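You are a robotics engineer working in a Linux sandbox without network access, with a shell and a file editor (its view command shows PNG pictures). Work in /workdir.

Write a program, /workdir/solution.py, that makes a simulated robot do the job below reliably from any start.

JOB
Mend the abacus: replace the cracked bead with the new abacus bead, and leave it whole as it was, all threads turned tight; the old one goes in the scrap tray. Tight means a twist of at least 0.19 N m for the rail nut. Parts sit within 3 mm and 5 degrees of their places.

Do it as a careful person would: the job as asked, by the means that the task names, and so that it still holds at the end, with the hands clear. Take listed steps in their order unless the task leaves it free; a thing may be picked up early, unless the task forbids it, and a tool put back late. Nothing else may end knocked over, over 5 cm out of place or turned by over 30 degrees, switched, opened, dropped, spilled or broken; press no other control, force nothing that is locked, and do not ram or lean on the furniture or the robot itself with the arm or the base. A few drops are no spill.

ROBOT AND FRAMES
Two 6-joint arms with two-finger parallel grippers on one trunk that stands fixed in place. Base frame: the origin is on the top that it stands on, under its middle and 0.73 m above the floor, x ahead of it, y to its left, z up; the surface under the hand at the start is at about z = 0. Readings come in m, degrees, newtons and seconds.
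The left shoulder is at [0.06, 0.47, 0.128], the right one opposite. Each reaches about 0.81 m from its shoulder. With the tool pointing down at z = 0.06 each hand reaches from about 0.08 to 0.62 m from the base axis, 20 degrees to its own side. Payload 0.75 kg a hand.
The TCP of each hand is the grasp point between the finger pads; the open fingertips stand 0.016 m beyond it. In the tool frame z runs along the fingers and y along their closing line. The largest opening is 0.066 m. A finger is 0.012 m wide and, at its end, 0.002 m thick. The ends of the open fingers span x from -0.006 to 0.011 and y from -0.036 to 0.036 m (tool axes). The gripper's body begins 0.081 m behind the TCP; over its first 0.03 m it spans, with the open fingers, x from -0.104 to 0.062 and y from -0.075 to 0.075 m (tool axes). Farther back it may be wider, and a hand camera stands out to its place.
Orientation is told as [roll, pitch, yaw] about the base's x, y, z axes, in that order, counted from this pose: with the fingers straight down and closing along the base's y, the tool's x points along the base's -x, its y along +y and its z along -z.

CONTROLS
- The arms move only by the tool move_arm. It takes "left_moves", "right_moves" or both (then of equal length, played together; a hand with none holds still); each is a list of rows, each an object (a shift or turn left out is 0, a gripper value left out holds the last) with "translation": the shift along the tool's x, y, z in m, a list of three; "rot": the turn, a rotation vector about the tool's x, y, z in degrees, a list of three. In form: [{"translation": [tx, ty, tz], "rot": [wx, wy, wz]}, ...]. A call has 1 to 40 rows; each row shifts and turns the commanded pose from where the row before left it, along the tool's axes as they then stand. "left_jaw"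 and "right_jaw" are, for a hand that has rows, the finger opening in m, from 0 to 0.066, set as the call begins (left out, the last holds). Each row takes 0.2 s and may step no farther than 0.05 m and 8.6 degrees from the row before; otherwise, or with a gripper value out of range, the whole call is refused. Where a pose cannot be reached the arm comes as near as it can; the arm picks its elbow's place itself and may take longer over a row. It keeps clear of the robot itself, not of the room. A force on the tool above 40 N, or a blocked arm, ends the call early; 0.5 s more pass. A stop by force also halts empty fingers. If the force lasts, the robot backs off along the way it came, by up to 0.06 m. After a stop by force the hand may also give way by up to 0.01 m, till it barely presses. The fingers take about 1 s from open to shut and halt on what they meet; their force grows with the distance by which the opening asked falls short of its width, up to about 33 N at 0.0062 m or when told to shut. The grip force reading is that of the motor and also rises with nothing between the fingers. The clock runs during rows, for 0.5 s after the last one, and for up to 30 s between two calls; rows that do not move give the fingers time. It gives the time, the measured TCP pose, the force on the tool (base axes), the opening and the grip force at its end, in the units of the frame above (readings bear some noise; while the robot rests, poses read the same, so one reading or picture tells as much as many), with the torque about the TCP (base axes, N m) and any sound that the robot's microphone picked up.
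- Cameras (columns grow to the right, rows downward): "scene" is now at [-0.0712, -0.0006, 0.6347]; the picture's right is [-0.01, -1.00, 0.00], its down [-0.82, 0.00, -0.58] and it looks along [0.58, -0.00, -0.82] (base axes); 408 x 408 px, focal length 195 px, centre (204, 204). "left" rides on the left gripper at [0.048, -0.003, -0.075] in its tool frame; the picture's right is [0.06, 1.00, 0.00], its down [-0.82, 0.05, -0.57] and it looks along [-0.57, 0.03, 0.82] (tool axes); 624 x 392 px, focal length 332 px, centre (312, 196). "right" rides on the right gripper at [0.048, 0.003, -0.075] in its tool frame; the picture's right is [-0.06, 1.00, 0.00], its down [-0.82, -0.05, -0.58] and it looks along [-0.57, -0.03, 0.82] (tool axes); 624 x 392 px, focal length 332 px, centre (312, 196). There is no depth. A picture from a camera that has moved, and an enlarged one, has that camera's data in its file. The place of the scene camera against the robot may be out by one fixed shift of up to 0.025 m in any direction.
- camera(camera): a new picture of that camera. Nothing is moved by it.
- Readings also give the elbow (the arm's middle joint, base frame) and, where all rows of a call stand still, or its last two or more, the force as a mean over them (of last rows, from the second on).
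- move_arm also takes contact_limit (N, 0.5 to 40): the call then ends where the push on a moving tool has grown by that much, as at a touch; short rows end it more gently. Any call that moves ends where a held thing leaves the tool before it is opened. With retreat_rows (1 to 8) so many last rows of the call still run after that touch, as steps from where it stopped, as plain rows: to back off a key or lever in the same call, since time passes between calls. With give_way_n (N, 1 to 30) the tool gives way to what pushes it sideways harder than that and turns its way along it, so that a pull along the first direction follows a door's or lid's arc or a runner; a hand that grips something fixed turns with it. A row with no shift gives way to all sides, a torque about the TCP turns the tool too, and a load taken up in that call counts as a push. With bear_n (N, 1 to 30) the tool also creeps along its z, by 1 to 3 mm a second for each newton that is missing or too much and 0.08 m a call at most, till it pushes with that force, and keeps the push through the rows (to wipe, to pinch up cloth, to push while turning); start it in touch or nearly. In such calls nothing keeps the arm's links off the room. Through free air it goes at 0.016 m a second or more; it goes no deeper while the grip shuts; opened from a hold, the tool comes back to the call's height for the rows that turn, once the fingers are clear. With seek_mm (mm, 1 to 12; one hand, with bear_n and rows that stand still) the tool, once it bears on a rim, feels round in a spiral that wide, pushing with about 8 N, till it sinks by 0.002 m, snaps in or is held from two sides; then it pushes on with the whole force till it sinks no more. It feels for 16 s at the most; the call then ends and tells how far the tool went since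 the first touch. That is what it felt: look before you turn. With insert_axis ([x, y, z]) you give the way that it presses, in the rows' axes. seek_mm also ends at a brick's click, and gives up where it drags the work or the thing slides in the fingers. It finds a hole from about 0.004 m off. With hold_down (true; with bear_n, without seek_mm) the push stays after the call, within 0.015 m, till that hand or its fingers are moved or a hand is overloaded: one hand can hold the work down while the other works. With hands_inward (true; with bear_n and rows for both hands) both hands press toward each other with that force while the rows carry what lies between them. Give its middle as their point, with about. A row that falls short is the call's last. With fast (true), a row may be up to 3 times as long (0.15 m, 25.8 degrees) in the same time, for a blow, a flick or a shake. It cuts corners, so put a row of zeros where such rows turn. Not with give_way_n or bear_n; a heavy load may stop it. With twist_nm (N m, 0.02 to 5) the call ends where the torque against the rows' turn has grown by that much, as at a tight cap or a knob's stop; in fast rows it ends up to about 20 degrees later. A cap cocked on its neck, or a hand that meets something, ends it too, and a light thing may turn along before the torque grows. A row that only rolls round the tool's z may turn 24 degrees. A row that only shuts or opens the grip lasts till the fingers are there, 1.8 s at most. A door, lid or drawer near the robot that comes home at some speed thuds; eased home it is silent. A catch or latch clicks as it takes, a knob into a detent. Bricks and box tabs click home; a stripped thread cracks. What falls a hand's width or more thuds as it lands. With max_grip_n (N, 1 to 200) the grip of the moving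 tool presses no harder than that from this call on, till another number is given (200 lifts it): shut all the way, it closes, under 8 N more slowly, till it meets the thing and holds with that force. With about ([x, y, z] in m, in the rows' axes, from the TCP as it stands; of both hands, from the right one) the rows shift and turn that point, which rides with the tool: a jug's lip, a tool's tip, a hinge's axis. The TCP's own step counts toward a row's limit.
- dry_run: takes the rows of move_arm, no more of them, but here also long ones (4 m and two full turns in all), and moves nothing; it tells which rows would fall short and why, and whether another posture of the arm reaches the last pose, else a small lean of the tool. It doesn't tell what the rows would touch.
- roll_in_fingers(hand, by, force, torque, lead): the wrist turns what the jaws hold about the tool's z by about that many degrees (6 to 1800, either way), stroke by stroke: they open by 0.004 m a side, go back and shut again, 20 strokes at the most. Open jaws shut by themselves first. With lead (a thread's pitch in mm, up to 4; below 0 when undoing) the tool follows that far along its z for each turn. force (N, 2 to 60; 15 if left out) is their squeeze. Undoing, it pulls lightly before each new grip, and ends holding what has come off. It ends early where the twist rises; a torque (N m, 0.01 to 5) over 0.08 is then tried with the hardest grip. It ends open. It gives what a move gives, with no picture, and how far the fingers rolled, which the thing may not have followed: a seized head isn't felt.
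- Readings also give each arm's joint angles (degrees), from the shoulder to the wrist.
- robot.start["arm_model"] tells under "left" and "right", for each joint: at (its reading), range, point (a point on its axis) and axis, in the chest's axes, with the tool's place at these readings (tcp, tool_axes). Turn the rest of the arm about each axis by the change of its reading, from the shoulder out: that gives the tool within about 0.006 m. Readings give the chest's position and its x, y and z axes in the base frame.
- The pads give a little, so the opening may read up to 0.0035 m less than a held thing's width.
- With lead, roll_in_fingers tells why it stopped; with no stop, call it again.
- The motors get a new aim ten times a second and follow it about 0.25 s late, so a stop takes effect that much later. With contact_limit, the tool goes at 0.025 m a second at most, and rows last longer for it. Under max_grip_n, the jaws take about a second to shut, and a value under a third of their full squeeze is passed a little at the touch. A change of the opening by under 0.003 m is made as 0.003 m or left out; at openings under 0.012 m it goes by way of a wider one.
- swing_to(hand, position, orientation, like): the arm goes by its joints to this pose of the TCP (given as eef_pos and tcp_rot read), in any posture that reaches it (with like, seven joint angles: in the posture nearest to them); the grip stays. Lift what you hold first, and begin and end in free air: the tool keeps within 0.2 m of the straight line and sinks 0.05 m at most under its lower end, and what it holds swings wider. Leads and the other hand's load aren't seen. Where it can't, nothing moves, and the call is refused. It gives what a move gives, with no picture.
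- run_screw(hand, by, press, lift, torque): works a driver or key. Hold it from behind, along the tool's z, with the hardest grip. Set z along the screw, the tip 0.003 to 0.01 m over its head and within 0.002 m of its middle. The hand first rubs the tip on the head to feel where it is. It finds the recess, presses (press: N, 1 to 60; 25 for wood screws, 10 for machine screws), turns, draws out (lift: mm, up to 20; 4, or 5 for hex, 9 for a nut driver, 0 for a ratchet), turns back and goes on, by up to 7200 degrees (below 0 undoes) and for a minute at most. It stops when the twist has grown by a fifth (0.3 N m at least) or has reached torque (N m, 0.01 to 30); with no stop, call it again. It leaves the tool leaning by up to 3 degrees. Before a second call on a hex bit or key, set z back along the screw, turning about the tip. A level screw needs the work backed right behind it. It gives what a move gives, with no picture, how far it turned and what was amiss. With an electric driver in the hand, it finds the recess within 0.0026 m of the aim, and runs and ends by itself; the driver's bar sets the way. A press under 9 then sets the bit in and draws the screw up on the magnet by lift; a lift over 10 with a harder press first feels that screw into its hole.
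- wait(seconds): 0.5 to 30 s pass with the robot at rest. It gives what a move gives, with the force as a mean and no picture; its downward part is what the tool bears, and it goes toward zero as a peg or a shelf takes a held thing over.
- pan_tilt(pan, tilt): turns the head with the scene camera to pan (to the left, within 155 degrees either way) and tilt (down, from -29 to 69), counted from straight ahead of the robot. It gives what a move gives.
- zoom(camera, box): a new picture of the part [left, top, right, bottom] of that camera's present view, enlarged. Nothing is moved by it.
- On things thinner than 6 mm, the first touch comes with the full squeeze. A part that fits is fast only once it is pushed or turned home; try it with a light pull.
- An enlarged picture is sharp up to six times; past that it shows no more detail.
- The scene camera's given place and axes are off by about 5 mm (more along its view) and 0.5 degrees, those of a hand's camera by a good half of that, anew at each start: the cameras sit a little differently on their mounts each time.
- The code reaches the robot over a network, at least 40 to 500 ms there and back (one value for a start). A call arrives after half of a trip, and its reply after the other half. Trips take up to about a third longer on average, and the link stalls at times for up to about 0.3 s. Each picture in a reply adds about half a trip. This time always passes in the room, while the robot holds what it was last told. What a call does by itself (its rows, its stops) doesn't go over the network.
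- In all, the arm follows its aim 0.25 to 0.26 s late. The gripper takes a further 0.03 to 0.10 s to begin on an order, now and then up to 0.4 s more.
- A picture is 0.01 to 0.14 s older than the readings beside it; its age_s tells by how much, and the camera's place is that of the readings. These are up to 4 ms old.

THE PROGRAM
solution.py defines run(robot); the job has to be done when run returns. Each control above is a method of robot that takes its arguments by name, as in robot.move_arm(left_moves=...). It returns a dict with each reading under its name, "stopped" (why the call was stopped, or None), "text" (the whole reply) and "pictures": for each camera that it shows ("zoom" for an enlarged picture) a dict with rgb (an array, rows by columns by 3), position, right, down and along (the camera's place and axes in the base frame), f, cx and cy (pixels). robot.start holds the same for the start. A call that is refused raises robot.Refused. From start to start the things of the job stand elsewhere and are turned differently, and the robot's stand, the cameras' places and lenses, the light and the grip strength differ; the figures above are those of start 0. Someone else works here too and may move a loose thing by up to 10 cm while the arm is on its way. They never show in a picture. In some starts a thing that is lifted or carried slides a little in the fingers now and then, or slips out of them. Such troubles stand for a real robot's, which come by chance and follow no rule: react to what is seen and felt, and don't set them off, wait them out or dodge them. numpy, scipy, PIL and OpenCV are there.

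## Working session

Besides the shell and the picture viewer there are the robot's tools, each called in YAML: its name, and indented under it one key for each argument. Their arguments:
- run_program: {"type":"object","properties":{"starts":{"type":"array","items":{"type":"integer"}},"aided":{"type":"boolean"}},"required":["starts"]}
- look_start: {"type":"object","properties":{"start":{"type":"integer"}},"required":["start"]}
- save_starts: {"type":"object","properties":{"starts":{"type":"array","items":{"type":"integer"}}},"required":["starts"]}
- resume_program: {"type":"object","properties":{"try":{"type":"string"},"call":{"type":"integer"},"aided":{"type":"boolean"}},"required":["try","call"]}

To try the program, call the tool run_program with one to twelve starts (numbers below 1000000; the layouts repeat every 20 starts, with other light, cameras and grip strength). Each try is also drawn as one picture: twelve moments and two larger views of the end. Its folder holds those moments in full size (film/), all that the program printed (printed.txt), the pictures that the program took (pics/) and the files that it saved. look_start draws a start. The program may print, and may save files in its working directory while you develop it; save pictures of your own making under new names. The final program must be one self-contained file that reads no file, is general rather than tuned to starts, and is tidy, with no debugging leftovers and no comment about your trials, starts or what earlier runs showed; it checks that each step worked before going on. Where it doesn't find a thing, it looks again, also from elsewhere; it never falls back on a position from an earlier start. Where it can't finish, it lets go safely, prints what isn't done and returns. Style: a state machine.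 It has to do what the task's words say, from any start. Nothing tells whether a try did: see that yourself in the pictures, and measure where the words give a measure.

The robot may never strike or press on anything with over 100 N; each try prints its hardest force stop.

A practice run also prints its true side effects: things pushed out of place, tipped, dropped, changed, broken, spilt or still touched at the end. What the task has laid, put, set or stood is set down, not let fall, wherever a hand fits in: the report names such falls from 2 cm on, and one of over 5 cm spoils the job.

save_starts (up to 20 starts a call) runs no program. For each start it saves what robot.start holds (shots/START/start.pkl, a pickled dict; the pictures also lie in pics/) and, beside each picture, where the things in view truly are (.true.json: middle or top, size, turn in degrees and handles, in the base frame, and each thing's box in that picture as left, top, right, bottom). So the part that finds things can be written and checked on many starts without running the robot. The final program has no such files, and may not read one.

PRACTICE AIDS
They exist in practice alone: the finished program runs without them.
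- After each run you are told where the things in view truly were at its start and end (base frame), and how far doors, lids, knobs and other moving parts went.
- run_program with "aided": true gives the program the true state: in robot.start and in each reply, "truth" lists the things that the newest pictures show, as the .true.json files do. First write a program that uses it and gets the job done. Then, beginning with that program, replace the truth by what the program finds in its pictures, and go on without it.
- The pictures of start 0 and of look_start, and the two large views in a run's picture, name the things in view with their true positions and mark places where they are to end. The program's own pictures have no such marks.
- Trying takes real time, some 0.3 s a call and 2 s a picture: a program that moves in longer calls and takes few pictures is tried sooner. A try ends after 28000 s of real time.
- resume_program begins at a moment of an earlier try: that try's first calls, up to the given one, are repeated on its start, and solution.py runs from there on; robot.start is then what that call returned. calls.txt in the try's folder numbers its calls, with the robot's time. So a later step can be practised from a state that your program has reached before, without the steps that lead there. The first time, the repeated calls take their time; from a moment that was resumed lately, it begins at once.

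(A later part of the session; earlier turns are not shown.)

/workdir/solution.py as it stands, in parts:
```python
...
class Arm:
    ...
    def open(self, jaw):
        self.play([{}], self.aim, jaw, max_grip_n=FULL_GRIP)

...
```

run_program:
  starts: [148,149,150,152,154,155,156,159,163,164,165,166]
  aided: false

```text
start 148: the program ran to its end; ended at 841 s after 566 calls; force stops 0; side effects: none; picture: runs/033_start148/film.png
truly, at the start (base frame, m): abacus bead middle [0.238, 0.168, 0.033], turned -90.0 degrees; abacus bead middle [0.238, 0.134, 0.033], turned -90.0 degrees; abacus bead middle [0.238, 0.1, 0.033], turned -90.0 degrees; abacus bead middle [0.238, 0.066, 0.033], turned -90.0 degrees; abacus bead middle [0.238, 0.032, 0.033], turned -90.0 degrees; abacus beam middle [0.238, 0.1, 0.059], turned -90.0 degrees; abacus bead middle [0.238, 0.168, 0.074], turned -90.0 degrees; abacus bead middle [0.238, 0.168, 0.091], turned -90.0 degrees; abacus bead middle [0.238, 0.168, 0.108], turned -90.0 degrees; abacus bead middle [0.238, 0.168, 0.125], turned -90.0 degrees; abacus bead middle [0.238, 0.134, 0.074], turned -90.0 degrees; abacus bead middle [0.238, 0.134, 0.091], turned -90.0 degrees; abacus bead middle [0.238, 0.134, 0.108], turned -90.0 degrees; abacus bead middle [0.238, 0.134, 0.125], turned -90.0 degrees; abacus bead middle [0.305, -0.064, 0.009], turned -145.0 degrees; abacus bead middle [0.238, 0.1, 0.108], turned -90.0 degrees
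truly, at the end (base frame, m): abacus bead middle [0.238, 0.168, 0.033], turned -90.0 degrees; abacus bead middle [0.238, 0.134, 0.033], turned -90.0 degrees; abacus bead middle [0.238, 0.1, 0.033], turned -90.0 degrees; abacus bead middle [0.238, 0.065, 0.033], turned -90.0 degrees; abacus bead middle [0.238, 0.032, 0.033], turned -90.0 degrees; abacus beam middle [0.238, 0.099, 0.059], turned -90.0 degrees; abacus bead middle [0.238, 0.167, 0.074], turned -90.0 degrees; abacus bead middle [0.238, 0.167, 0.091], turned -90.0 degrees; abacus bead middle [0.238, 0.167, 0.108], turned -90.0 degrees; abacus bead middle [0.238, 0.167, 0.125], turned -90.0 degrees; abacus bead middle [0.238, 0.133, 0.074], turned -90.0 degrees; abacus bead middle [0.238, 0.133, 0.091], turned -90.0 degrees; abacus bead middle [0.238, 0.133, 0.108], turned -90.0 degrees; abacus bead middle [0.238, 0.133, 0.125], turned -90.0 degrees; abacus bead middle [0.238, 0.099, 0.074], turned -90.0 degrees; abacus bead middle [0.238, 0.099, 0.091], turned 169.0 degrees
The abacus is mended, its nuts held against 0.47 and 0.36 N m, and the cracked bead is in the scrap tray.

start 149: the program ran to its end; ended at 865 s after 576 calls; force stops 0; side effects: none; picture: runs/033_start149/film.png
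truly, at the start (base frame, m): abacus beam middle [0.288, 0.0, 0.059], turned -90.0 degrees; abacus bead middle [0.37, -0.146, 0.009], turned 126.0 degrees; abacus bead middle [0.288, -0.068, 0.108], turned -90.0 degrees; abacus bead middle [0.288, -0.068, 0.125], turned -90.0 degrees; abacus rail middle [0.288, 0.0, 0.156], turned -90.0 degrees; rail nut middle [0.288, 0.096, 0.17], turned -90.0 degrees; rail nut middle [0.288, -0.096, 0.17], turned -90.0 degrees; soroban scrap top [0.283, -0.28, 0.004], turned -73.0 degrees; abacus frame middle [0.288, 0.0, 0.091], turned -90.0 degrees; scrap tray middle [0.283, -0.28, 0.013], turned -73.0 degrees; leaflet middle [0.488, 0.373, 0.133], turned -100.0 degrees
truly, at the end (base frame, m): abacus bead middle [0.288, 0.069, 0.033], turned -90.0 degrees; abacus bead middle [0.288, 0.034, 0.033], turned -90.0 degrees; abacus bead middle [0.288, 0.0, 0.033], turned -90.0 degrees; abacus bead middle [0.287, -0.034, 0.033], turned -91.0 degrees; abacus bead middle [0.287, -0.068, 0.033], turned -91.0 degrees; abacus beam middle [0.288, 0.0, 0.059], turned -90.0 degrees; abacus bead middle [0.288, 0.068, 0.074], turned -90.0 degrees; abacus bead middle [0.288, 0.068, 0.091], turned -90.0 degrees; abacus bead middle [0.288, 0.068, 0.108], turned -90.0 degrees; abacus bead middle [0.288, 0.068, 0.125], turned -90.0 degrees; abacus bead middle [0.288, 0.034, 0.074], turned -90.0 degrees; abacus bead middle [0.288, 0.034, 0.091], turned -90.0 degrees; abacus bead middle [0.288, 0.034, 0.108], turned -90.0 degrees; abacus bead middle [0.288, 0.034, 0.125], turned -90.0 degrees; abacus bead middle [0.288, 0.0, 0.074], turned -91.0 degrees; abacus bead middle [0.288, 0.001, 0.091], turned -111.0 degrees
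The abacus is mended, its nuts held against 0.41 and 0.40 N m, and the cracked bead is in the scrap tray.

start 150: the program ran to its end; ended at 844 s after 601 calls; force stops 0; side effects: none; picture: runs/033_start150/film.png
truly, at the start (base frame, m): abacus bead middle [0.338, 0.168, 0.033], turned -90.0 degrees; abacus bead middle [0.338, 0.134, 0.033], turned -90.0 degrees; abacus bead middle [0.338, 0.1, 0.033], turned -90.0 degrees; abacus bead middle [0.338, 0.066, 0.033], turned -90.0 degrees; abacus bead middle [0.338, 0.032, 0.033], turned -90.0 degrees; abacus beam middle [0.338, 0.1, 0.059], turned -90.0 degrees; abacus bead middle [0.338, 0.168, 0.074], turned -90.0 degrees; abacus bead middle [0.338, 0.168, 0.091], turned -90.0 degrees; abacus bead middle [0.338, 0.168, 0.108], turned -90.0 degrees; abacus bead middle [0.338, 0.168, 0.125], turned -90.0 degrees; abacus bead middle [0.338, 0.134, 0.074], turned -90.0 degrees; abacus bead middle [0.338, 0.134, 0.091], turned -90.0 degrees; abacus bead middle [0.338, 0.134, 0.108], turned -90.0 degrees; abacus bead middle [0.338, 0.134, 0.125], turned -90.0 degrees; abacus bead middle [0.338, 0.1, 0.074], turned -90.0 degrees; abacus bead middle [0.451, -0.003, 0.009], turned -61.0 degrees
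truly, at the end (base frame, m): abacus bead middle [0.339, 0.168, 0.033], turned -90.0 degrees; abacus bead middle [0.338, 0.134, 0.033], turned -90.0 degrees; abacus bead middle [0.338, 0.1, 0.033], turned -90.0 degrees; abacus bead middle [0.338, 0.065, 0.033], turned -90.0 degrees; abacus bead middle [0.338, 0.031, 0.033], turned -90.0 degrees; abacus beam middle [0.338, 0.1, 0.059], turned -90.0 degrees; abacus bead middle [0.338, 0.168, 0.074], turned -90.0 degrees; abacus bead middle [0.338, 0.168, 0.091], turned -90.0 degrees; abacus bead middle [0.338, 0.167, 0.108], turned -90.0 degrees; abacus bead middle [0.338, 0.167, 0.125], turned -89.0 degrees; abacus bead middle [0.338, 0.134, 0.074], turned -90.0 degrees; abacus bead middle [0.338, 0.134, 0.091], turned -90.0 degrees; abacus bead middle [0.338, 0.134, 0.108], turned -90.0 degrees; abacus bead middle [0.338, 0.134, 0.125], turned -90.0 degrees; abacus bead middle [0.338, 0.1, 0.074], turned -90.0 degrees; abacus bead middle [0.338, 0.1, 0.091], turned -81.0 degrees
The abacus is mended, its nuts held against 0.49 and 0.38 N m, and the cracked bead is in the scrap tray.

start 152: the program ran to its end; ended at 944 s after 597 calls; force stops 0; side effects: none; picture: runs/033_start152/film.png
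truly, at the start (base frame, m): abacus beam middle [0.238, 0.05, 0.059], turned -90.0 degrees; abacus bead middle [0.14, -0.198, 0.009], turned -6.0 degrees; abacus rail middle [0.238, 0.05, 0.156], turned -90.0 degrees; rail nut middle [0.238, 0.146, 0.17], turned -90.0 degrees; rail nut middle [0.238, -0.046, 0.17], turned -90.0 degrees; soroban scrap top [0.302, -0.162, 0.004], turned -74.0 degrees; abacus frame middle [0.238, 0.05, 0.091], turned -90.0 degrees; scrap tray middle [0.302, -0.162, 0.013], turned -74.0 degrees; leaflet middle [0.546, 0.211, 0.133], turned -87.0 degrees
truly, at the end (base frame, m): abacus bead middle [0.238, 0.119, 0.033], turned -90.0 degrees; abacus bead middle [0.238, 0.084, 0.033], turned -90.0 degrees; abacus bead middle [0.238, 0.05, 0.033], turned -90.0 degrees; abacus bead middle [0.238, 0.016, 0.033], turned -90.0 degrees; abacus bead middle [0.238, -0.018, 0.033], turned -90.0 degrees; abacus beam middle [0.238, 0.05, 0.059], turned -90.0 degrees; abacus bead middle [0.238, 0.118, 0.074], turned -90.0 degrees; abacus bead middle [0.238, 0.118, 0.091], turned -90.0 degrees; abacus bead middle [0.238, 0.118, 0.108], turned -90.0 degrees; abacus bead middle [0.238, 0.118, 0.125], turned -90.0 degrees; abacus bead middle [0.238, 0.084, 0.074], turned -90.0 degrees; abacus bead middle [0.238, 0.084, 0.091], turned -90.0 degrees; abacus bead middle [0.238, 0.084, 0.108], turned -90.0 degrees; abacus bead middle [0.238, 0.084, 0.125], turned -90.0 degrees; abacus bead middle [0.238, 0.05, 0.074], turned -90.0 degrees; abacus bead middle [0.238, 0.05, 0.091], turned 9.0 degrees
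The abacus is mended, its nuts held against 0.58 and 0.39 N m, and the cracked bead is in the scrap tray.

start 154: the program ran to its end; ended at 1019 s after 586 calls; force stops 0; side effects: none; picture: runs/033_start154/film.png
truly, at the start (base frame, m): abacus beam middle [0.188, 0.1, 0.059], turned -90.0 degrees; abacus bead middle [0.099, -0.097, 0.009], turned 170.0 degrees; abacus rail middle [0.188, 0.1, 0.156], turned -90.0 degrees; rail nut middle [0.188, 0.196, 0.17], turned -90.0 degrees; rail nut middle [0.188, 0.004, 0.17], turned -90.0 degrees; soroban scrap top [0.333, -0.089, 0.004], turned -105.0 degrees; leaflet middle [0.482, 0.408, 0.133], turned -80.0 degrees; scrap tray middle [0.333, -0.089, 0.013], turned -105.0 degrees; abacus frame middle [0.188, 0.1, 0.091], turned -90.0 degrees
truly, at the end (base frame, m): abacus bead middle [0.188, 0.168, 0.033], turned -90.0 degrees; abacus bead middle [0.188, 0.134, 0.033], turned -90.0 degrees; abacus bead middle [0.188, 0.1, 0.033], turned -90.0 degrees; abacus bead middle [0.188, 0.066, 0.033], turned -90.0 degrees; abacus bead middle [0.188, 0.032, 0.033], turned -90.0 degrees; abacus beam middle [0.188, 0.1, 0.059], turned -90.0 degrees; abacus bead middle [0.188, 0.168, 0.074], turned -90.0 degrees; abacus bead middle [0.188, 0.168, 0.091], turned -90.0 degrees; abacus bead middle [0.188, 0.168, 0.108], turned -90.0 degrees; abacus bead middle [0.188, 0.168, 0.125], turned -90.0 degrees; abacus bead middle [0.188, 0.134, 0.074], turned -90.0 degrees; abacus bead middle [0.188, 0.134, 0.091], turned -90.0 degrees; abacus bead middle [0.188, 0.134, 0.108], turned -90.0 degrees; abacus bead middle [0.188, 0.134, 0.125], turned -90.0 degrees; abacus bead middle [0.188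, 0.1, 0.074], turned -90.0 degrees; abacus bead middle [0.188, 0.099, 0.091], turned 78.0 degrees
The abacus is mended, its nuts held against 0.52 and 0.51 N m, and the cracked bead is in the scrap tray.

start 155: the program ran to its end; ended at 886 s after 592 calls; force stops 0; side effects: none; picture: runs/033_start155/film.png
truly, at the start (base frame, m): abacus bead middle [0.338, 0.168, 0.033], turned -90.0 degrees; abacus bead middle [0.338, 0.134, 0.033], turned -90.0 degrees; abacus bead middle [0.338, 0.1, 0.033], turned -90.0 degrees; abacus bead middle [0.338, 0.066, 0.033], turned -90.0 degrees; abacus bead middle [0.338, 0.032, 0.033], turned -90.0 degrees; abacus beam middle [0.338, 0.1, 0.059], turned -90.0 degrees; abacus bead middle [0.338, 0.168, 0.074], turned -90.0 degrees; abacus bead middle [0.338, 0.168, 0.091], turned -90.0 degrees; abacus bead middle [0.338, 0.168, 0.108], turned -90.0 degrees; abacus bead middle [0.338, 0.168, 0.125], turned -90.0 degrees; abacus bead middle [0.338, 0.134, 0.074], turned -90.0 degrees; abacus bead middle [0.338, 0.134, 0.091], turned -90.0 degrees; abacus bead middle [0.338, 0.134, 0.108], turned -90.0 degrees; abacus bead middle [0.338, 0.134, 0.125], turned -90.0 degrees; abacus bead middle [0.338, 0.1, 0.074], turned -90.0 degrees; abacus bead middle [0.39, -0.054, 0.009], turned 89.0 degrees
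truly, at the end (base frame, m): abacus bead middle [0.339, 0.168, 0.033], turned -90.0 degrees; abacus bead middle [0.338, 0.134, 0.033], turned -90.0 degrees; abacus bead middle [0.338, 0.1, 0.033], turned -90.0 degrees; abacus bead middle [0.338, 0.065, 0.033], turned -90.0 degrees; abacus bead middle [0.338, 0.031, 0.033], turned -90.0 degrees; abacus beam middle [0.338, 0.1, 0.059], turned -90.0 degrees; abacus bead middle [0.338, 0.168, 0.074], turned -90.0 degrees; abacus bead middle [0.338, 0.168, 0.091], turned -90.0 degrees; abacus bead middle [0.338, 0.168, 0.108], turned -90.0 degrees; abacus bead middle [0.338, 0.168, 0.125], turned -90.0 degrees; abacus bead middle [0.338, 0.134, 0.074], turned -90.0 degrees; abacus bead middle [0.338, 0.134, 0.091], turned -90.0 degrees; abacus bead middle [0.338, 0.134, 0.108], turned -90.0 degrees; abacus bead middle [0.338, 0.134, 0.125], turned -90.0 degrees; abacus bead middle [0.338, 0.1, 0.074], turned -90.0 degrees; abacus bead middle [0.338, 0.1, 0.091], turned 68.0 degrees
The abacus is mended, its nuts held against 0.41 and 0.44 N m, and the cracked bead is in the scrap tray.

start 156: the program ran to its end; ended at 818 s after 552 calls; force stops 0; side effects: none; picture: runs/033_start156/film.png
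truly, at the start (base frame, m): abacus bead middle [0.338, 0.168, 0.033], turned -90.0 degrees; abacus bead middle [0.338, 0.134, 0.033], turned -90.0 degrees; abacus bead middle [0.338, 0.1, 0.033], turned -90.0 degrees; abacus bead middle [0.338, 0.066, 0.033], turned -90.0 degrees; abacus bead middle [0.338, 0.032, 0.033], turned -90.0 degrees; abacus beam middle [0.338, 0.1, 0.059], turned -90.0 degrees; abacus bead middle [0.338, 0.168, 0.074], turned -90.0 degrees; abacus bead middle [0.338, 0.168, 0.091], turned -90.0 degrees; abacus bead middle [0.338, 0.168, 0.108], turned -90.0 degrees; abacus bead middle [0.338, 0.168, 0.125], turned -90.0 degrees; abacus bead middle [0.338, 0.134, 0.074], turned -90.0 degrees; abacus bead middle [0.338, 0.134, 0.091], turned -90.0 degrees; abacus bead middle [0.338, 0.134, 0.108], turned -90.0 degrees; abacus bead middle [0.338, 0.134, 0.125], turned -90.0 degrees; abacus bead middle [0.338, 0.1, 0.074], turned -90.0 degrees; abacus bead middle [0.231, -0.055, 0.009], turned 132.0 degrees
truly, at the end (base frame, m): abacus bead middle [0.338, 0.169, 0.033], turned -90.0 degrees; abacus bead middle [0.338, 0.135, 0.033], turned -90.0 degrees; abacus bead middle [0.338, 0.1, 0.033], turned -90.0 degrees; abacus bead middle [0.338, 0.066, 0.033], turned -90.0 degrees; abacus bead middle [0.338, 0.032, 0.033], turned -90.0 degrees; abacus beam middle [0.338, 0.1, 0.059], turned -90.0 degrees; abacus bead middle [0.338, 0.168, 0.074], turned -90.0 degrees; abacus bead middle [0.338, 0.168, 0.091], turned -90.0 degrees; abacus bead middle [0.338, 0.168, 0.108], turned -90.0 degrees; abacus bead middle [0.338, 0.168, 0.125], turned -90.0 degrees; abacus bead middle [0.338, 0.134, 0.074], turned -90.0 degrees; abacus bead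 middle [0.338, 0.134, 0.091], turned -90.0 degrees; abacus bead middle [0.338, 0.134, 0.108], turned -90.0 degrees; abacus bead middle [0.338, 0.134, 0.125], turned -90.0 degrees; abacus bead middle [0.338, 0.1, 0.074], turned -90.0 degrees; abacus bead middle [0.338, 0.1, 0.091], turned 113.0 degrees
The abacus is mended, its nuts held against 0.43 and 0.43 N m, and the cracked bead is in the scrap tray.

start 159: the program ran to its end; ended at 1014 s after 614 calls; force stops 0; side effects: none; picture: runs/033_start159/film.png
truly, at the start (base frame, m): abacus bead middle [0.338, 0.168, 0.033], turned -90.0 degrees; abacus bead middle [0.338, 0.134, 0.033], turned -90.0 degrees; abacus bead middle [0.338, 0.1, 0.033], turned -90.0 degrees; abacus bead middle [0.338, 0.066, 0.033], turned -90.0 degrees; abacus bead middle [0.338, 0.032, 0.033], turned -90.0 degrees; abacus beam middle [0.338, 0.1, 0.059], turned -90.0 degrees; abacus bead middle [0.338, 0.168, 0.074], turned -90.0 degrees; abacus bead middle [0.338, 0.168, 0.091], turned -90.0 degrees; abacus bead middle [0.338, 0.168, 0.108], turned -90.0 degrees; abacus bead middle [0.338, 0.168, 0.125], turned -90.0 degrees; abacus bead middle [0.338, 0.134, 0.074], turned -90.0 degrees; abacus bead middle [0.338, 0.134, 0.091], turned -90.0 degrees; abacus bead middle [0.338, 0.134, 0.108], turned -90.0 degrees; abacus bead middle [0.338, 0.134, 0.125], turned -90.0 degrees; abacus bead middle [0.338, 0.1, 0.074], turned -90.0 degrees; abacus bead middle [0.234, 0.095, 0.009], turned -43.0 degrees
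truly, at the end (base frame, m): abacus bead middle [0.338, 0.168, 0.033], turned -90.0 degrees; abacus bead middle [0.338, 0.134, 0.033], turned -90.0 degrees; abacus bead middle [0.338, 0.1, 0.033], turned -90.0 degrees; abacus bead middle [0.338, 0.066, 0.033], turned -90.0 degrees; abacus bead middle [0.338, 0.032, 0.033], turned -90.0 degrees; abacus beam middle [0.338, 0.1, 0.059], turned -90.0 degrees; abacus bead middle [0.338, 0.168, 0.074], turned -90.0 degrees; abacus bead middle [0.338, 0.168, 0.091], turned -90.0 degrees; abacus bead middle [0.338, 0.168, 0.108], turned -90.0 degrees; abacus bead middle [0.338, 0.168, 0.125], turned -90.0 degrees; abacus bead middle [0.338, 0.134, 0.074], turned -90.0 degrees; abacus bead middle [0.338, 0.134, 0.091], turned -90.0 degrees; abacus bead middle [0.338, 0.134, 0.108], turned -90.0 degrees; abacus bead middle [0.338, 0.134, 0.125], turned -90.0 degrees; abacus bead middle [0.339, 0.1, 0.074], turned -90.0 degrees; abacus bead middle [0.338, 0.1, 0.091], turned 48.0 degrees
The abacus is mended, its nuts held against 0.40 and 0.36 N m, and the cracked bead is in the scrap tray.

start 163: the program ran to its end; ended at 811 s after 532 calls; force stops 0; side effects: none; picture: runs/033_start163/film.png
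truly, at the start (base frame, m): abacus beam middle [0.188, 0.15, 0.059], turned -90.0 degrees; abacus bead middle [0.264, 0.007, 0.009], turned 92.0 degrees; abacus rail middle [0.188, 0.15, 0.156], turned -90.0 degrees; rail nut middle [0.188, 0.246, 0.17], turned -90.0 degrees; rail nut middle [0.188, 0.054, 0.17], turned -90.0 degrees; soroban scrap top [0.255, -0.092, 0.004], turned 166.0 degrees; leaflet middle [0.51, 0.445, 0.133], turned -84.0 degrees; abacus frame middle [0.188, 0.15, 0.091], turned -90.0 degrees; polish tin middle [0.538, -0.37, 0.013], turned -90.0 degrees
truly, at the end (base frame, m): abacus bead middle [0.189, 0.218, 0.033], turned -90.0 degrees; abacus bead middle [0.188, 0.183, 0.033], turned -90.0 degrees; abacus bead middle [0.188, 0.149, 0.033], turned -90.0 degrees; abacus bead middle [0.188, 0.115, 0.033], turned -90.0 degrees; abacus bead middle [0.188, 0.081, 0.033], turned -90.0 degrees; abacus beam middle [0.188, 0.149, 0.059], turned -90.0 degrees; abacus bead middle [0.188, 0.217, 0.074], turned -90.0 degrees; abacus bead middle [0.188, 0.217, 0.091], turned -90.0 degrees; abacus bead middle [0.188, 0.217, 0.108], turned -90.0 degrees; abacus bead middle [0.188, 0.217, 0.125], turned -90.0 degrees; abacus bead middle [0.188, 0.183, 0.074], turned -90.0 degrees; abacus bead middle [0.188, 0.183, 0.091], turned -90.0 degrees; abacus bead middle [0.188, 0.183, 0.108], turned -90.0 degrees; abacus bead middle [0.188, 0.183, 0.125], turned -90.0 degrees; abacus bead middle [0.188, 0.149, 0.074], turned -90.0 degrees; abacus bead middle [0.188, 0.149, 0.091], turned 14.0 degrees
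The abacus is mended, its nuts held against 0.39 and 0.49 N m, and the cracked bead is in the scrap tray.

start 164: the program ran to its end; ended at 965 s after 678 calls; force stops 0; side effects: none; picture: runs/033_start164/film.png
truly, at the start (base frame, m): abacus beam middle [0.288, 0.0, 0.059], turned -90.0 degrees; abacus bead middle [0.13, -0.023, 0.009], turned -77.0 degrees; abacus rail middle [0.288, 0.0, 0.156], turned -90.0 degrees; rail nut middle [0.288, 0.096, 0.17], turned -90.0 degrees; rail nut middle [0.288, -0.096, 0.17], turned -90.0 degrees; soroban scrap top [0.379, -0.186, 0.004], turned 13.0 degrees; abacus frame middle [0.288, 0.0, 0.091], turned -90.0 degrees; scrap tray middle [0.379, -0.186, 0.013], turned 13.0 degrees; leaflet middle [0.626, 0.297, 0.133], turned -85.0 degrees
truly, at the end (base frame, m): abacus bead middle [0.289, 0.068, 0.033], turned -90.0 degrees; abacus bead middle [0.288, 0.034, 0.033], turned -90.0 degrees; abacus bead middle [0.288, 0.0, 0.033], turned -90.0 degrees; abacus bead middle [0.288, -0.035, 0.033], turned -90.0 degrees; abacus bead middle [0.288, -0.069, 0.033], turned -90.0 degrees; abacus beam middle [0.288, 0.0, 0.059], turned -90.0 degrees; abacus bead middle [0.288, 0.068, 0.074], turned -90.0 degrees; abacus bead middle [0.288, 0.068, 0.091], turned -90.0 degrees; abacus bead middle [0.288, 0.068, 0.108], turned -90.0 degrees; abacus bead middle [0.288, 0.068, 0.125], turned -90.0 degrees; abacus bead middle [0.288, 0.034, 0.074], turned -90.0 degrees; abacus bead middle [0.288, 0.034, 0.091], turned -90.0 degrees; abacus bead middle [0.288, 0.034, 0.108], turned -90.0 degrees; abacus bead middle [0.288, 0.034, 0.125], turned -90.0 degrees; abacus bead middle [0.288, 0.0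, 0.074], turned -90.0 degrees; abacus bead middle [0.288, 0.0, 0.091], turned -67.0 degrees
Interrupted in set_down (new bead): stopped in row 10 (left hand): the held thing left the tool
The abacus is mended, its nuts held against 0.37 and 0.39 N m, and the cracked bead is in the scrap tray.

start 165: the program ran to its end; ended at 906 s after 554 calls; force stops 0; side effects: none; picture: runs/033_start165/film.png
truly, at the start (base frame, m): abacus bead middle [0.338, 0.218, 0.033], turned -90.0 degrees; abacus bead middle [0.338, 0.184, 0.033], turned -90.0 degrees; abacus bead middle [0.338, 0.15, 0.033], turned -90.0 degrees; abacus bead middle [0.338, 0.116, 0.033], turned -90.0 degrees; abacus bead middle [0.338, 0.082, 0.033], turned -90.0 degrees; abacus beam middle [0.338, 0.15, 0.059], turned -90.0 degrees; abacus bead middle [0.338, 0.218, 0.074], turned -90.0 degrees; abacus bead middle [0.338, 0.218, 0.091], turned -90.0 degrees; abacus bead middle [0.338, 0.218, 0.108], turned -90.0 degrees; abacus bead middle [0.338, 0.218, 0.125], turned -90.0 degrees; abacus bead middle [0.338, 0.184, 0.074], turned -90.0 degrees; abacus bead middle [0.338, 0.184, 0.091], turned -90.0 degrees; abacus bead middle [0.338, 0.184, 0.108], turned -90.0 degrees; abacus bead middle [0.338, 0.184, 0.125], turned -90.0 degrees; abacus bead middle [0.338, 0.15, 0.074], turned -90.0 degrees; abacus bead middle [0.248, 0.188, 0.009], turned -62.0 degrees
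truly, at the end (base frame, m): abacus bead middle [0.338, 0.219, 0.033], turned -90.0 degrees; abacus bead middle [0.338, 0.185, 0.033], turned -90.0 degrees; abacus bead middle [0.338, 0.151, 0.033], turned -90.0 degrees; abacus bead middle [0.338, 0.117, 0.033], turned -90.0 degrees; abacus bead middle [0.338, 0.083, 0.033], turned -90.0 degrees; abacus beam middle [0.338, 0.151, 0.059], turned -90.0 degrees; abacus bead middle [0.338, 0.219, 0.074], turned -90.0 degrees; abacus bead middle [0.338, 0.219, 0.091], turned -90.0 degrees; abacus bead middle [0.338, 0.219, 0.108], turned -90.0 degrees; abacus bead middle [0.338, 0.219, 0.125], turned -90.0 degrees; abacus bead middle [0.338, 0.185, 0.074], turned -90.0 degrees; abacus bead middle [0.338, 0.185, 0.091], turned -90.0 degrees; abacus bead middle [0.338, 0.185, 0.108], turned -90.0 degrees; abacus bead middle [0.338, 0.185, 0.125], turned -90.0 degrees; abacus bead middle [0.338, 0.15, 0.074], turned -90.0 degrees; abacus bead middle [0.338, 0.151, 0.091], turned -23.0 degrees
The abacus is mended, its nuts held against 0.36 and 0.44 N m, and the cracked bead is in the scrap tray.

start 166: the program ran to its end; ended at 932 s after 589 calls; force stops 0; side effects: none; picture: runs/033_start166/film.png
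truly, at the start (base frame, m): abacus beam middle [0.238, 0.1, 0.059], turned -90.0 degrees; abacus bead middle [0.238, 0.168, 0.125], turned -90.0 degrees; abacus bead middle [0.328, 0.257, 0.009], turned 106.0 degrees; abacus bead middle [0.238, 0.1, 0.125], turned -90.0 degrees; abacus rail middle [0.238, 0.1, 0.156], turned -90.0 degrees; rail nut middle [0.238, 0.196, 0.17], turned -90.0 degrees; rail nut middle [0.238, 0.004, 0.17], turned -90.0 degrees; soroban scrap top [0.274, -0.142, 0.004], turned -155.0 degrees; leaflet middle [0.498, 0.278, 0.133], turned -98.0 degrees; abacus frame middle [0.238, 0.1, 0.091], turned -90.0 degrees; scrap tray middle [0.274, -0.142, 0.013], turned -155.0 degrees
truly, at the end (base frame, m): abacus bead middle [0.238, 0.169, 0.033], turned -90.0 degrees; abacus bead middle [0.238, 0.135, 0.033], turned -90.0 degrees; abacus bead middle [0.238, 0.101, 0.033], turned -90.0 degrees; abacus bead middle [0.238, 0.067, 0.033], turned -90.0 degrees; abacus bead middle [0.238, 0.033, 0.033], turned -90.0 degrees; abacus beam middle [0.238, 0.101, 0.059], turned -90.0 degrees; abacus bead middle [0.238, 0.169, 0.074], turned -90.0 degrees; abacus bead middle [0.238, 0.169, 0.091], turned -90.0 degrees; abacus bead middle [0.238, 0.169, 0.108], turned -90.0 degrees; abacus bead middle [0.238, 0.169, 0.125], turned -90.0 degrees; abacus bead middle [0.238, 0.135, 0.074], turned -90.0 degrees; abacus bead middle [0.238, 0.135, 0.091], turned -90.0 degrees; abacus bead middle [0.238, 0.135, 0.108], turned -90.0 degrees; abacus bead middle [0.238, 0.135, 0.125], turned -90.0 degrees; abacus bead middle [0.238, 0.101, 0.074], turned -90.0 degrees; abacus bead middle [0.238, 0.101, 0.091], turned -67.0 degrees
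The abacus is mended, its nuts held against 0.39 and 0.48 N m, and the cracked bead is in the scrap tray.
```

```bash
cd /workdir; cmp solution.py runs/033_start166/solution.py && echo same; cat runs/033_start*/printed.txt | grep -vc "is mended"; python3 -c "
from PIL import Image, ImageDraw
import glob
S=[148,149,150,152,154,155,156,159,163,164,165,166]
def sheet(ims,cols,out):
    w,h=ims[0].size
    o=Image.new('RGB',(w*cols,h*((len(ims)+cols-1)//cols)))
    for k,im in enumerate(ims): o.paste(im,((k%cols)*w,(k//cols)*h))
    o.save(out)
a=[];b=[]
for s in S:
    f=sorted(glob.glob(f'runs/033_start{s}/pics/*.png'))[-1]
    im=Image.open(f).convert('RGB').crop((112,0,512,330)); ImageDraw.Draw(im).text((5,5),str(s),fill=(255,255,0)); a.append(im)
    f=sorted(glob.glob(f'runs/033_start{s}/film/*.png'))[-1]
    im=Image.open(f).convert('RGB'); w,h=im.size; im=im.crop((int(w*.12),int(h*.2),int(w*.88),int(h*.7))).resize((465,306),Image.LANCZOS); ImageDraw.Draw(im).text((5,5),str(s),fill=(255,0,0)); b.append(im)
sheet(a,4,'tmp/a.png'); sheet(b,3,'tmp/b.png')
"
```

```text
same
1
```

View /workdir/tmp/a.png

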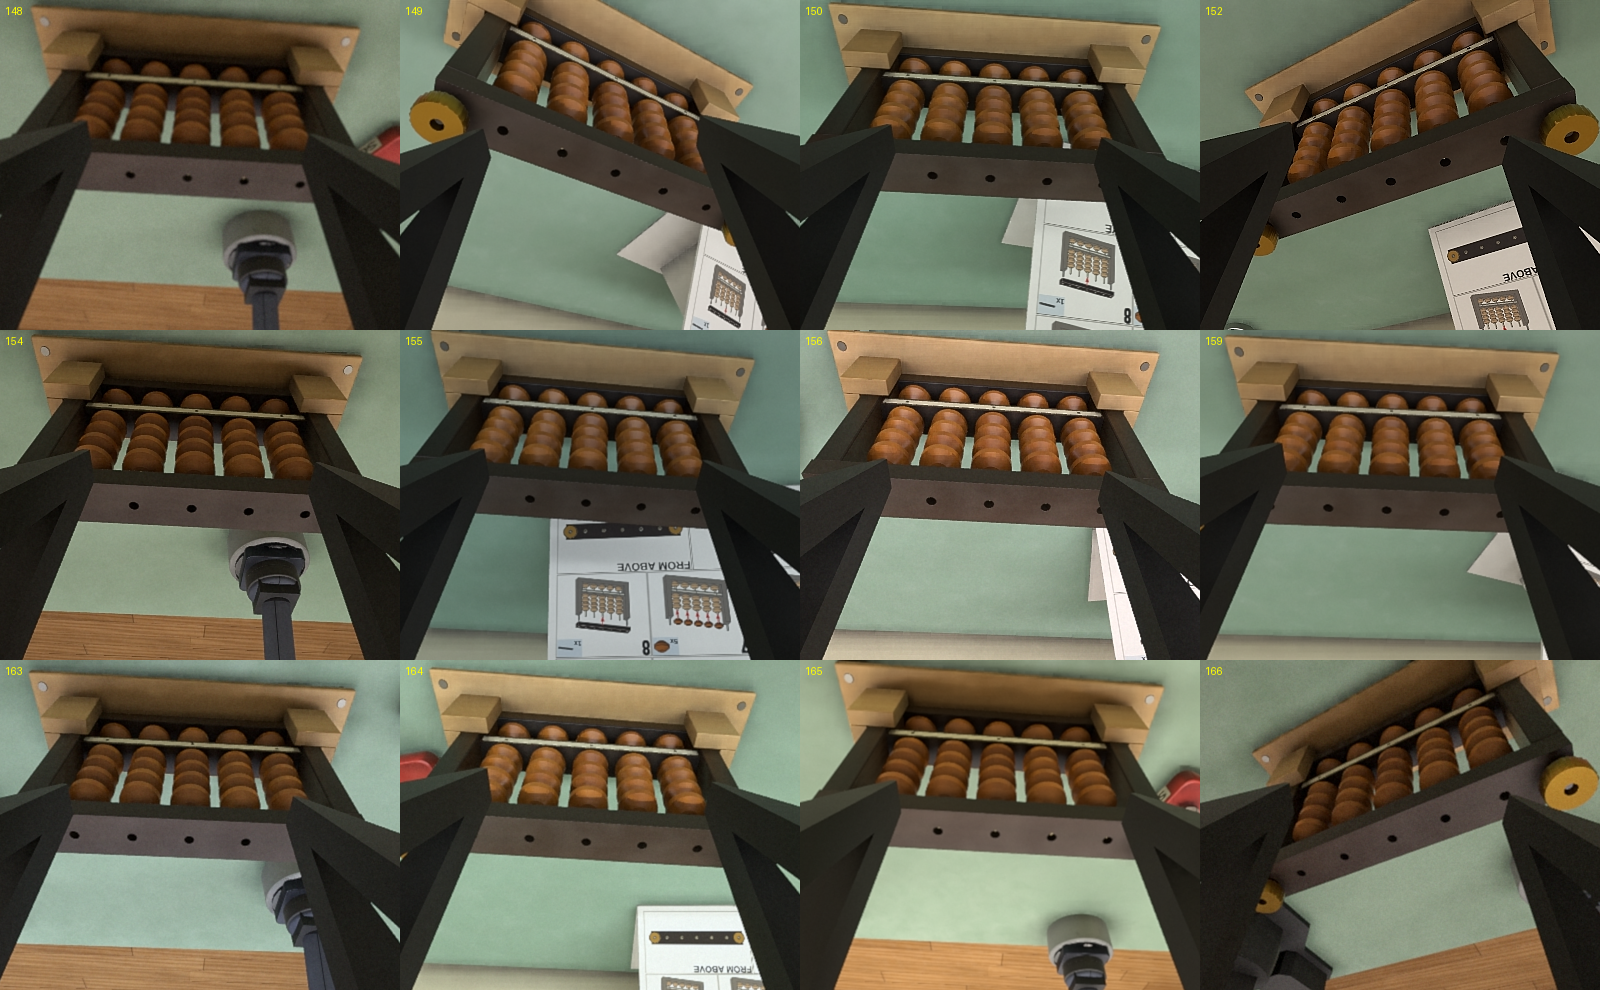

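View /workdir/tmp/b.png

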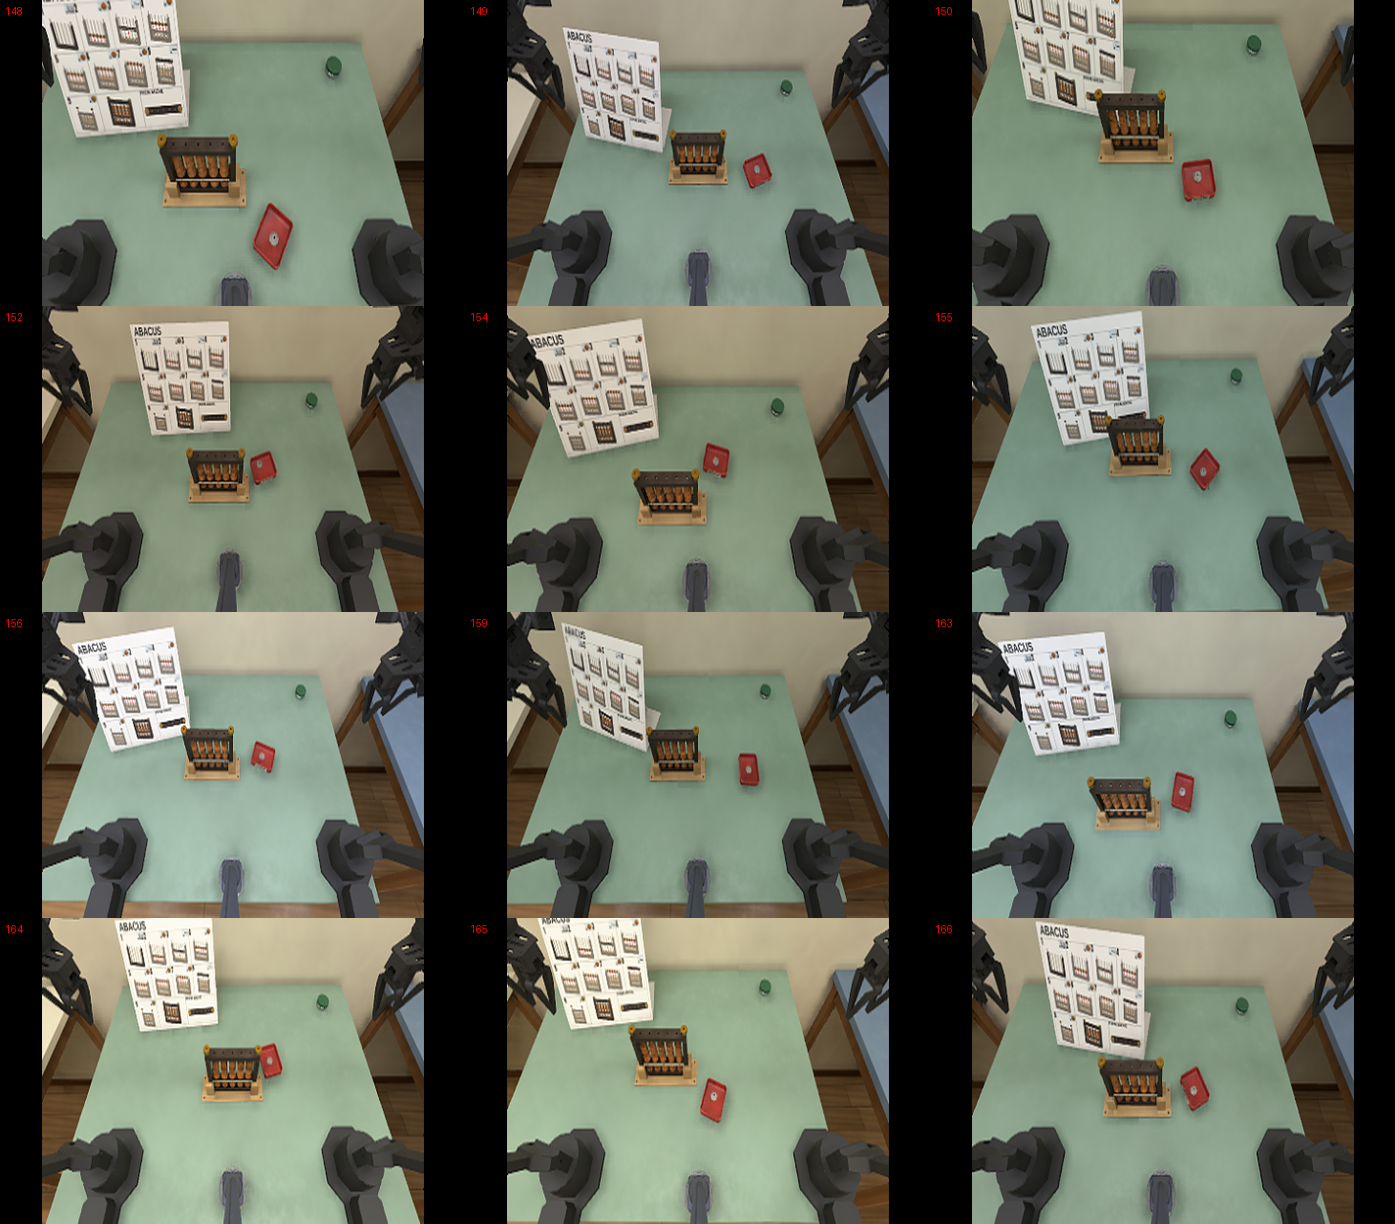

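```bash
cd /workdir; cmp solution.py runs/033_start148/solution.py && echo "same as tested"; head -22 solution.py; grep -n "^import\|^from" solution.py; echo ---; grep -n -i -w "truth\|debug\|trial\|todo\|pickle\|imwrite\|sleep\|log" solution.py; grep -n "[^._a-z]open(" solution.py; echo ---; grep -n -i "#.*\(start [0-9]\|run [0-9]\|earlier\|tried\|layout\)" solution.py; grep -n "print(" solution.py | cut -c1-140; python3 -m pyflakes solution.py 2>&1 | head; wc -l solution.py
```

```text
same as tested
"""Mend the abacus: take off its nuts, its rail and the beads over the cracked one, swap that bead, and build it up again.

Shapes of the abacus and its parts are fitted to the pictures of the hand cameras, which also tells how each hand truly
lies against its readings. `Job`, at the end of the file, is the state machine."""
from itertools import product

import cv2
import numpy as np
from scipy import ndimage
from scipy.spatial.transform import Rotation

# ---------------------------------------------------------------- poses
UP = np.array([0, 0, 1.])


def pose(p=(0, 0, 0), R=None):
    T = np.eye(4)
    T[:3, 3] = p
    if R is not None:
        T[:3, :3] = R
    return T

5:from itertools import product
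7:import cv2
8:import numpy as np
9:from scipy import ndimage
10:from scipy.spatial.transform import Rotation
---
231:        logs = np.log((cv2.GaussianBlur(self.rgb, (0, 0), 1) + 6) / (self.table + 6)).astype(np.float32)
243:        red = np.log(c[:, 0] / c[:, 1])
1064:        blobs = sorted((XY[labels == k + 1] for k in range(count)), key=lambda blob: abs(np.log(len(blob) * CELL ** 2 / .025)))
721:    def open(self, jaw):
---
1442:                print(f'Interrupted in {state.__name__} ({self.part.name if self.part else "no part"}): {str(stop).split(";")[0]}')
2028:            print('; '.join([f'Not done: {self.trouble}'] + undone) + '.')
2031:            print(f'The abacus is mended, its nuts held against {twists} N m, and the cracked bead is in the scrap tray.')
python3.13: No module named pyflakes
2035 solution.py
```

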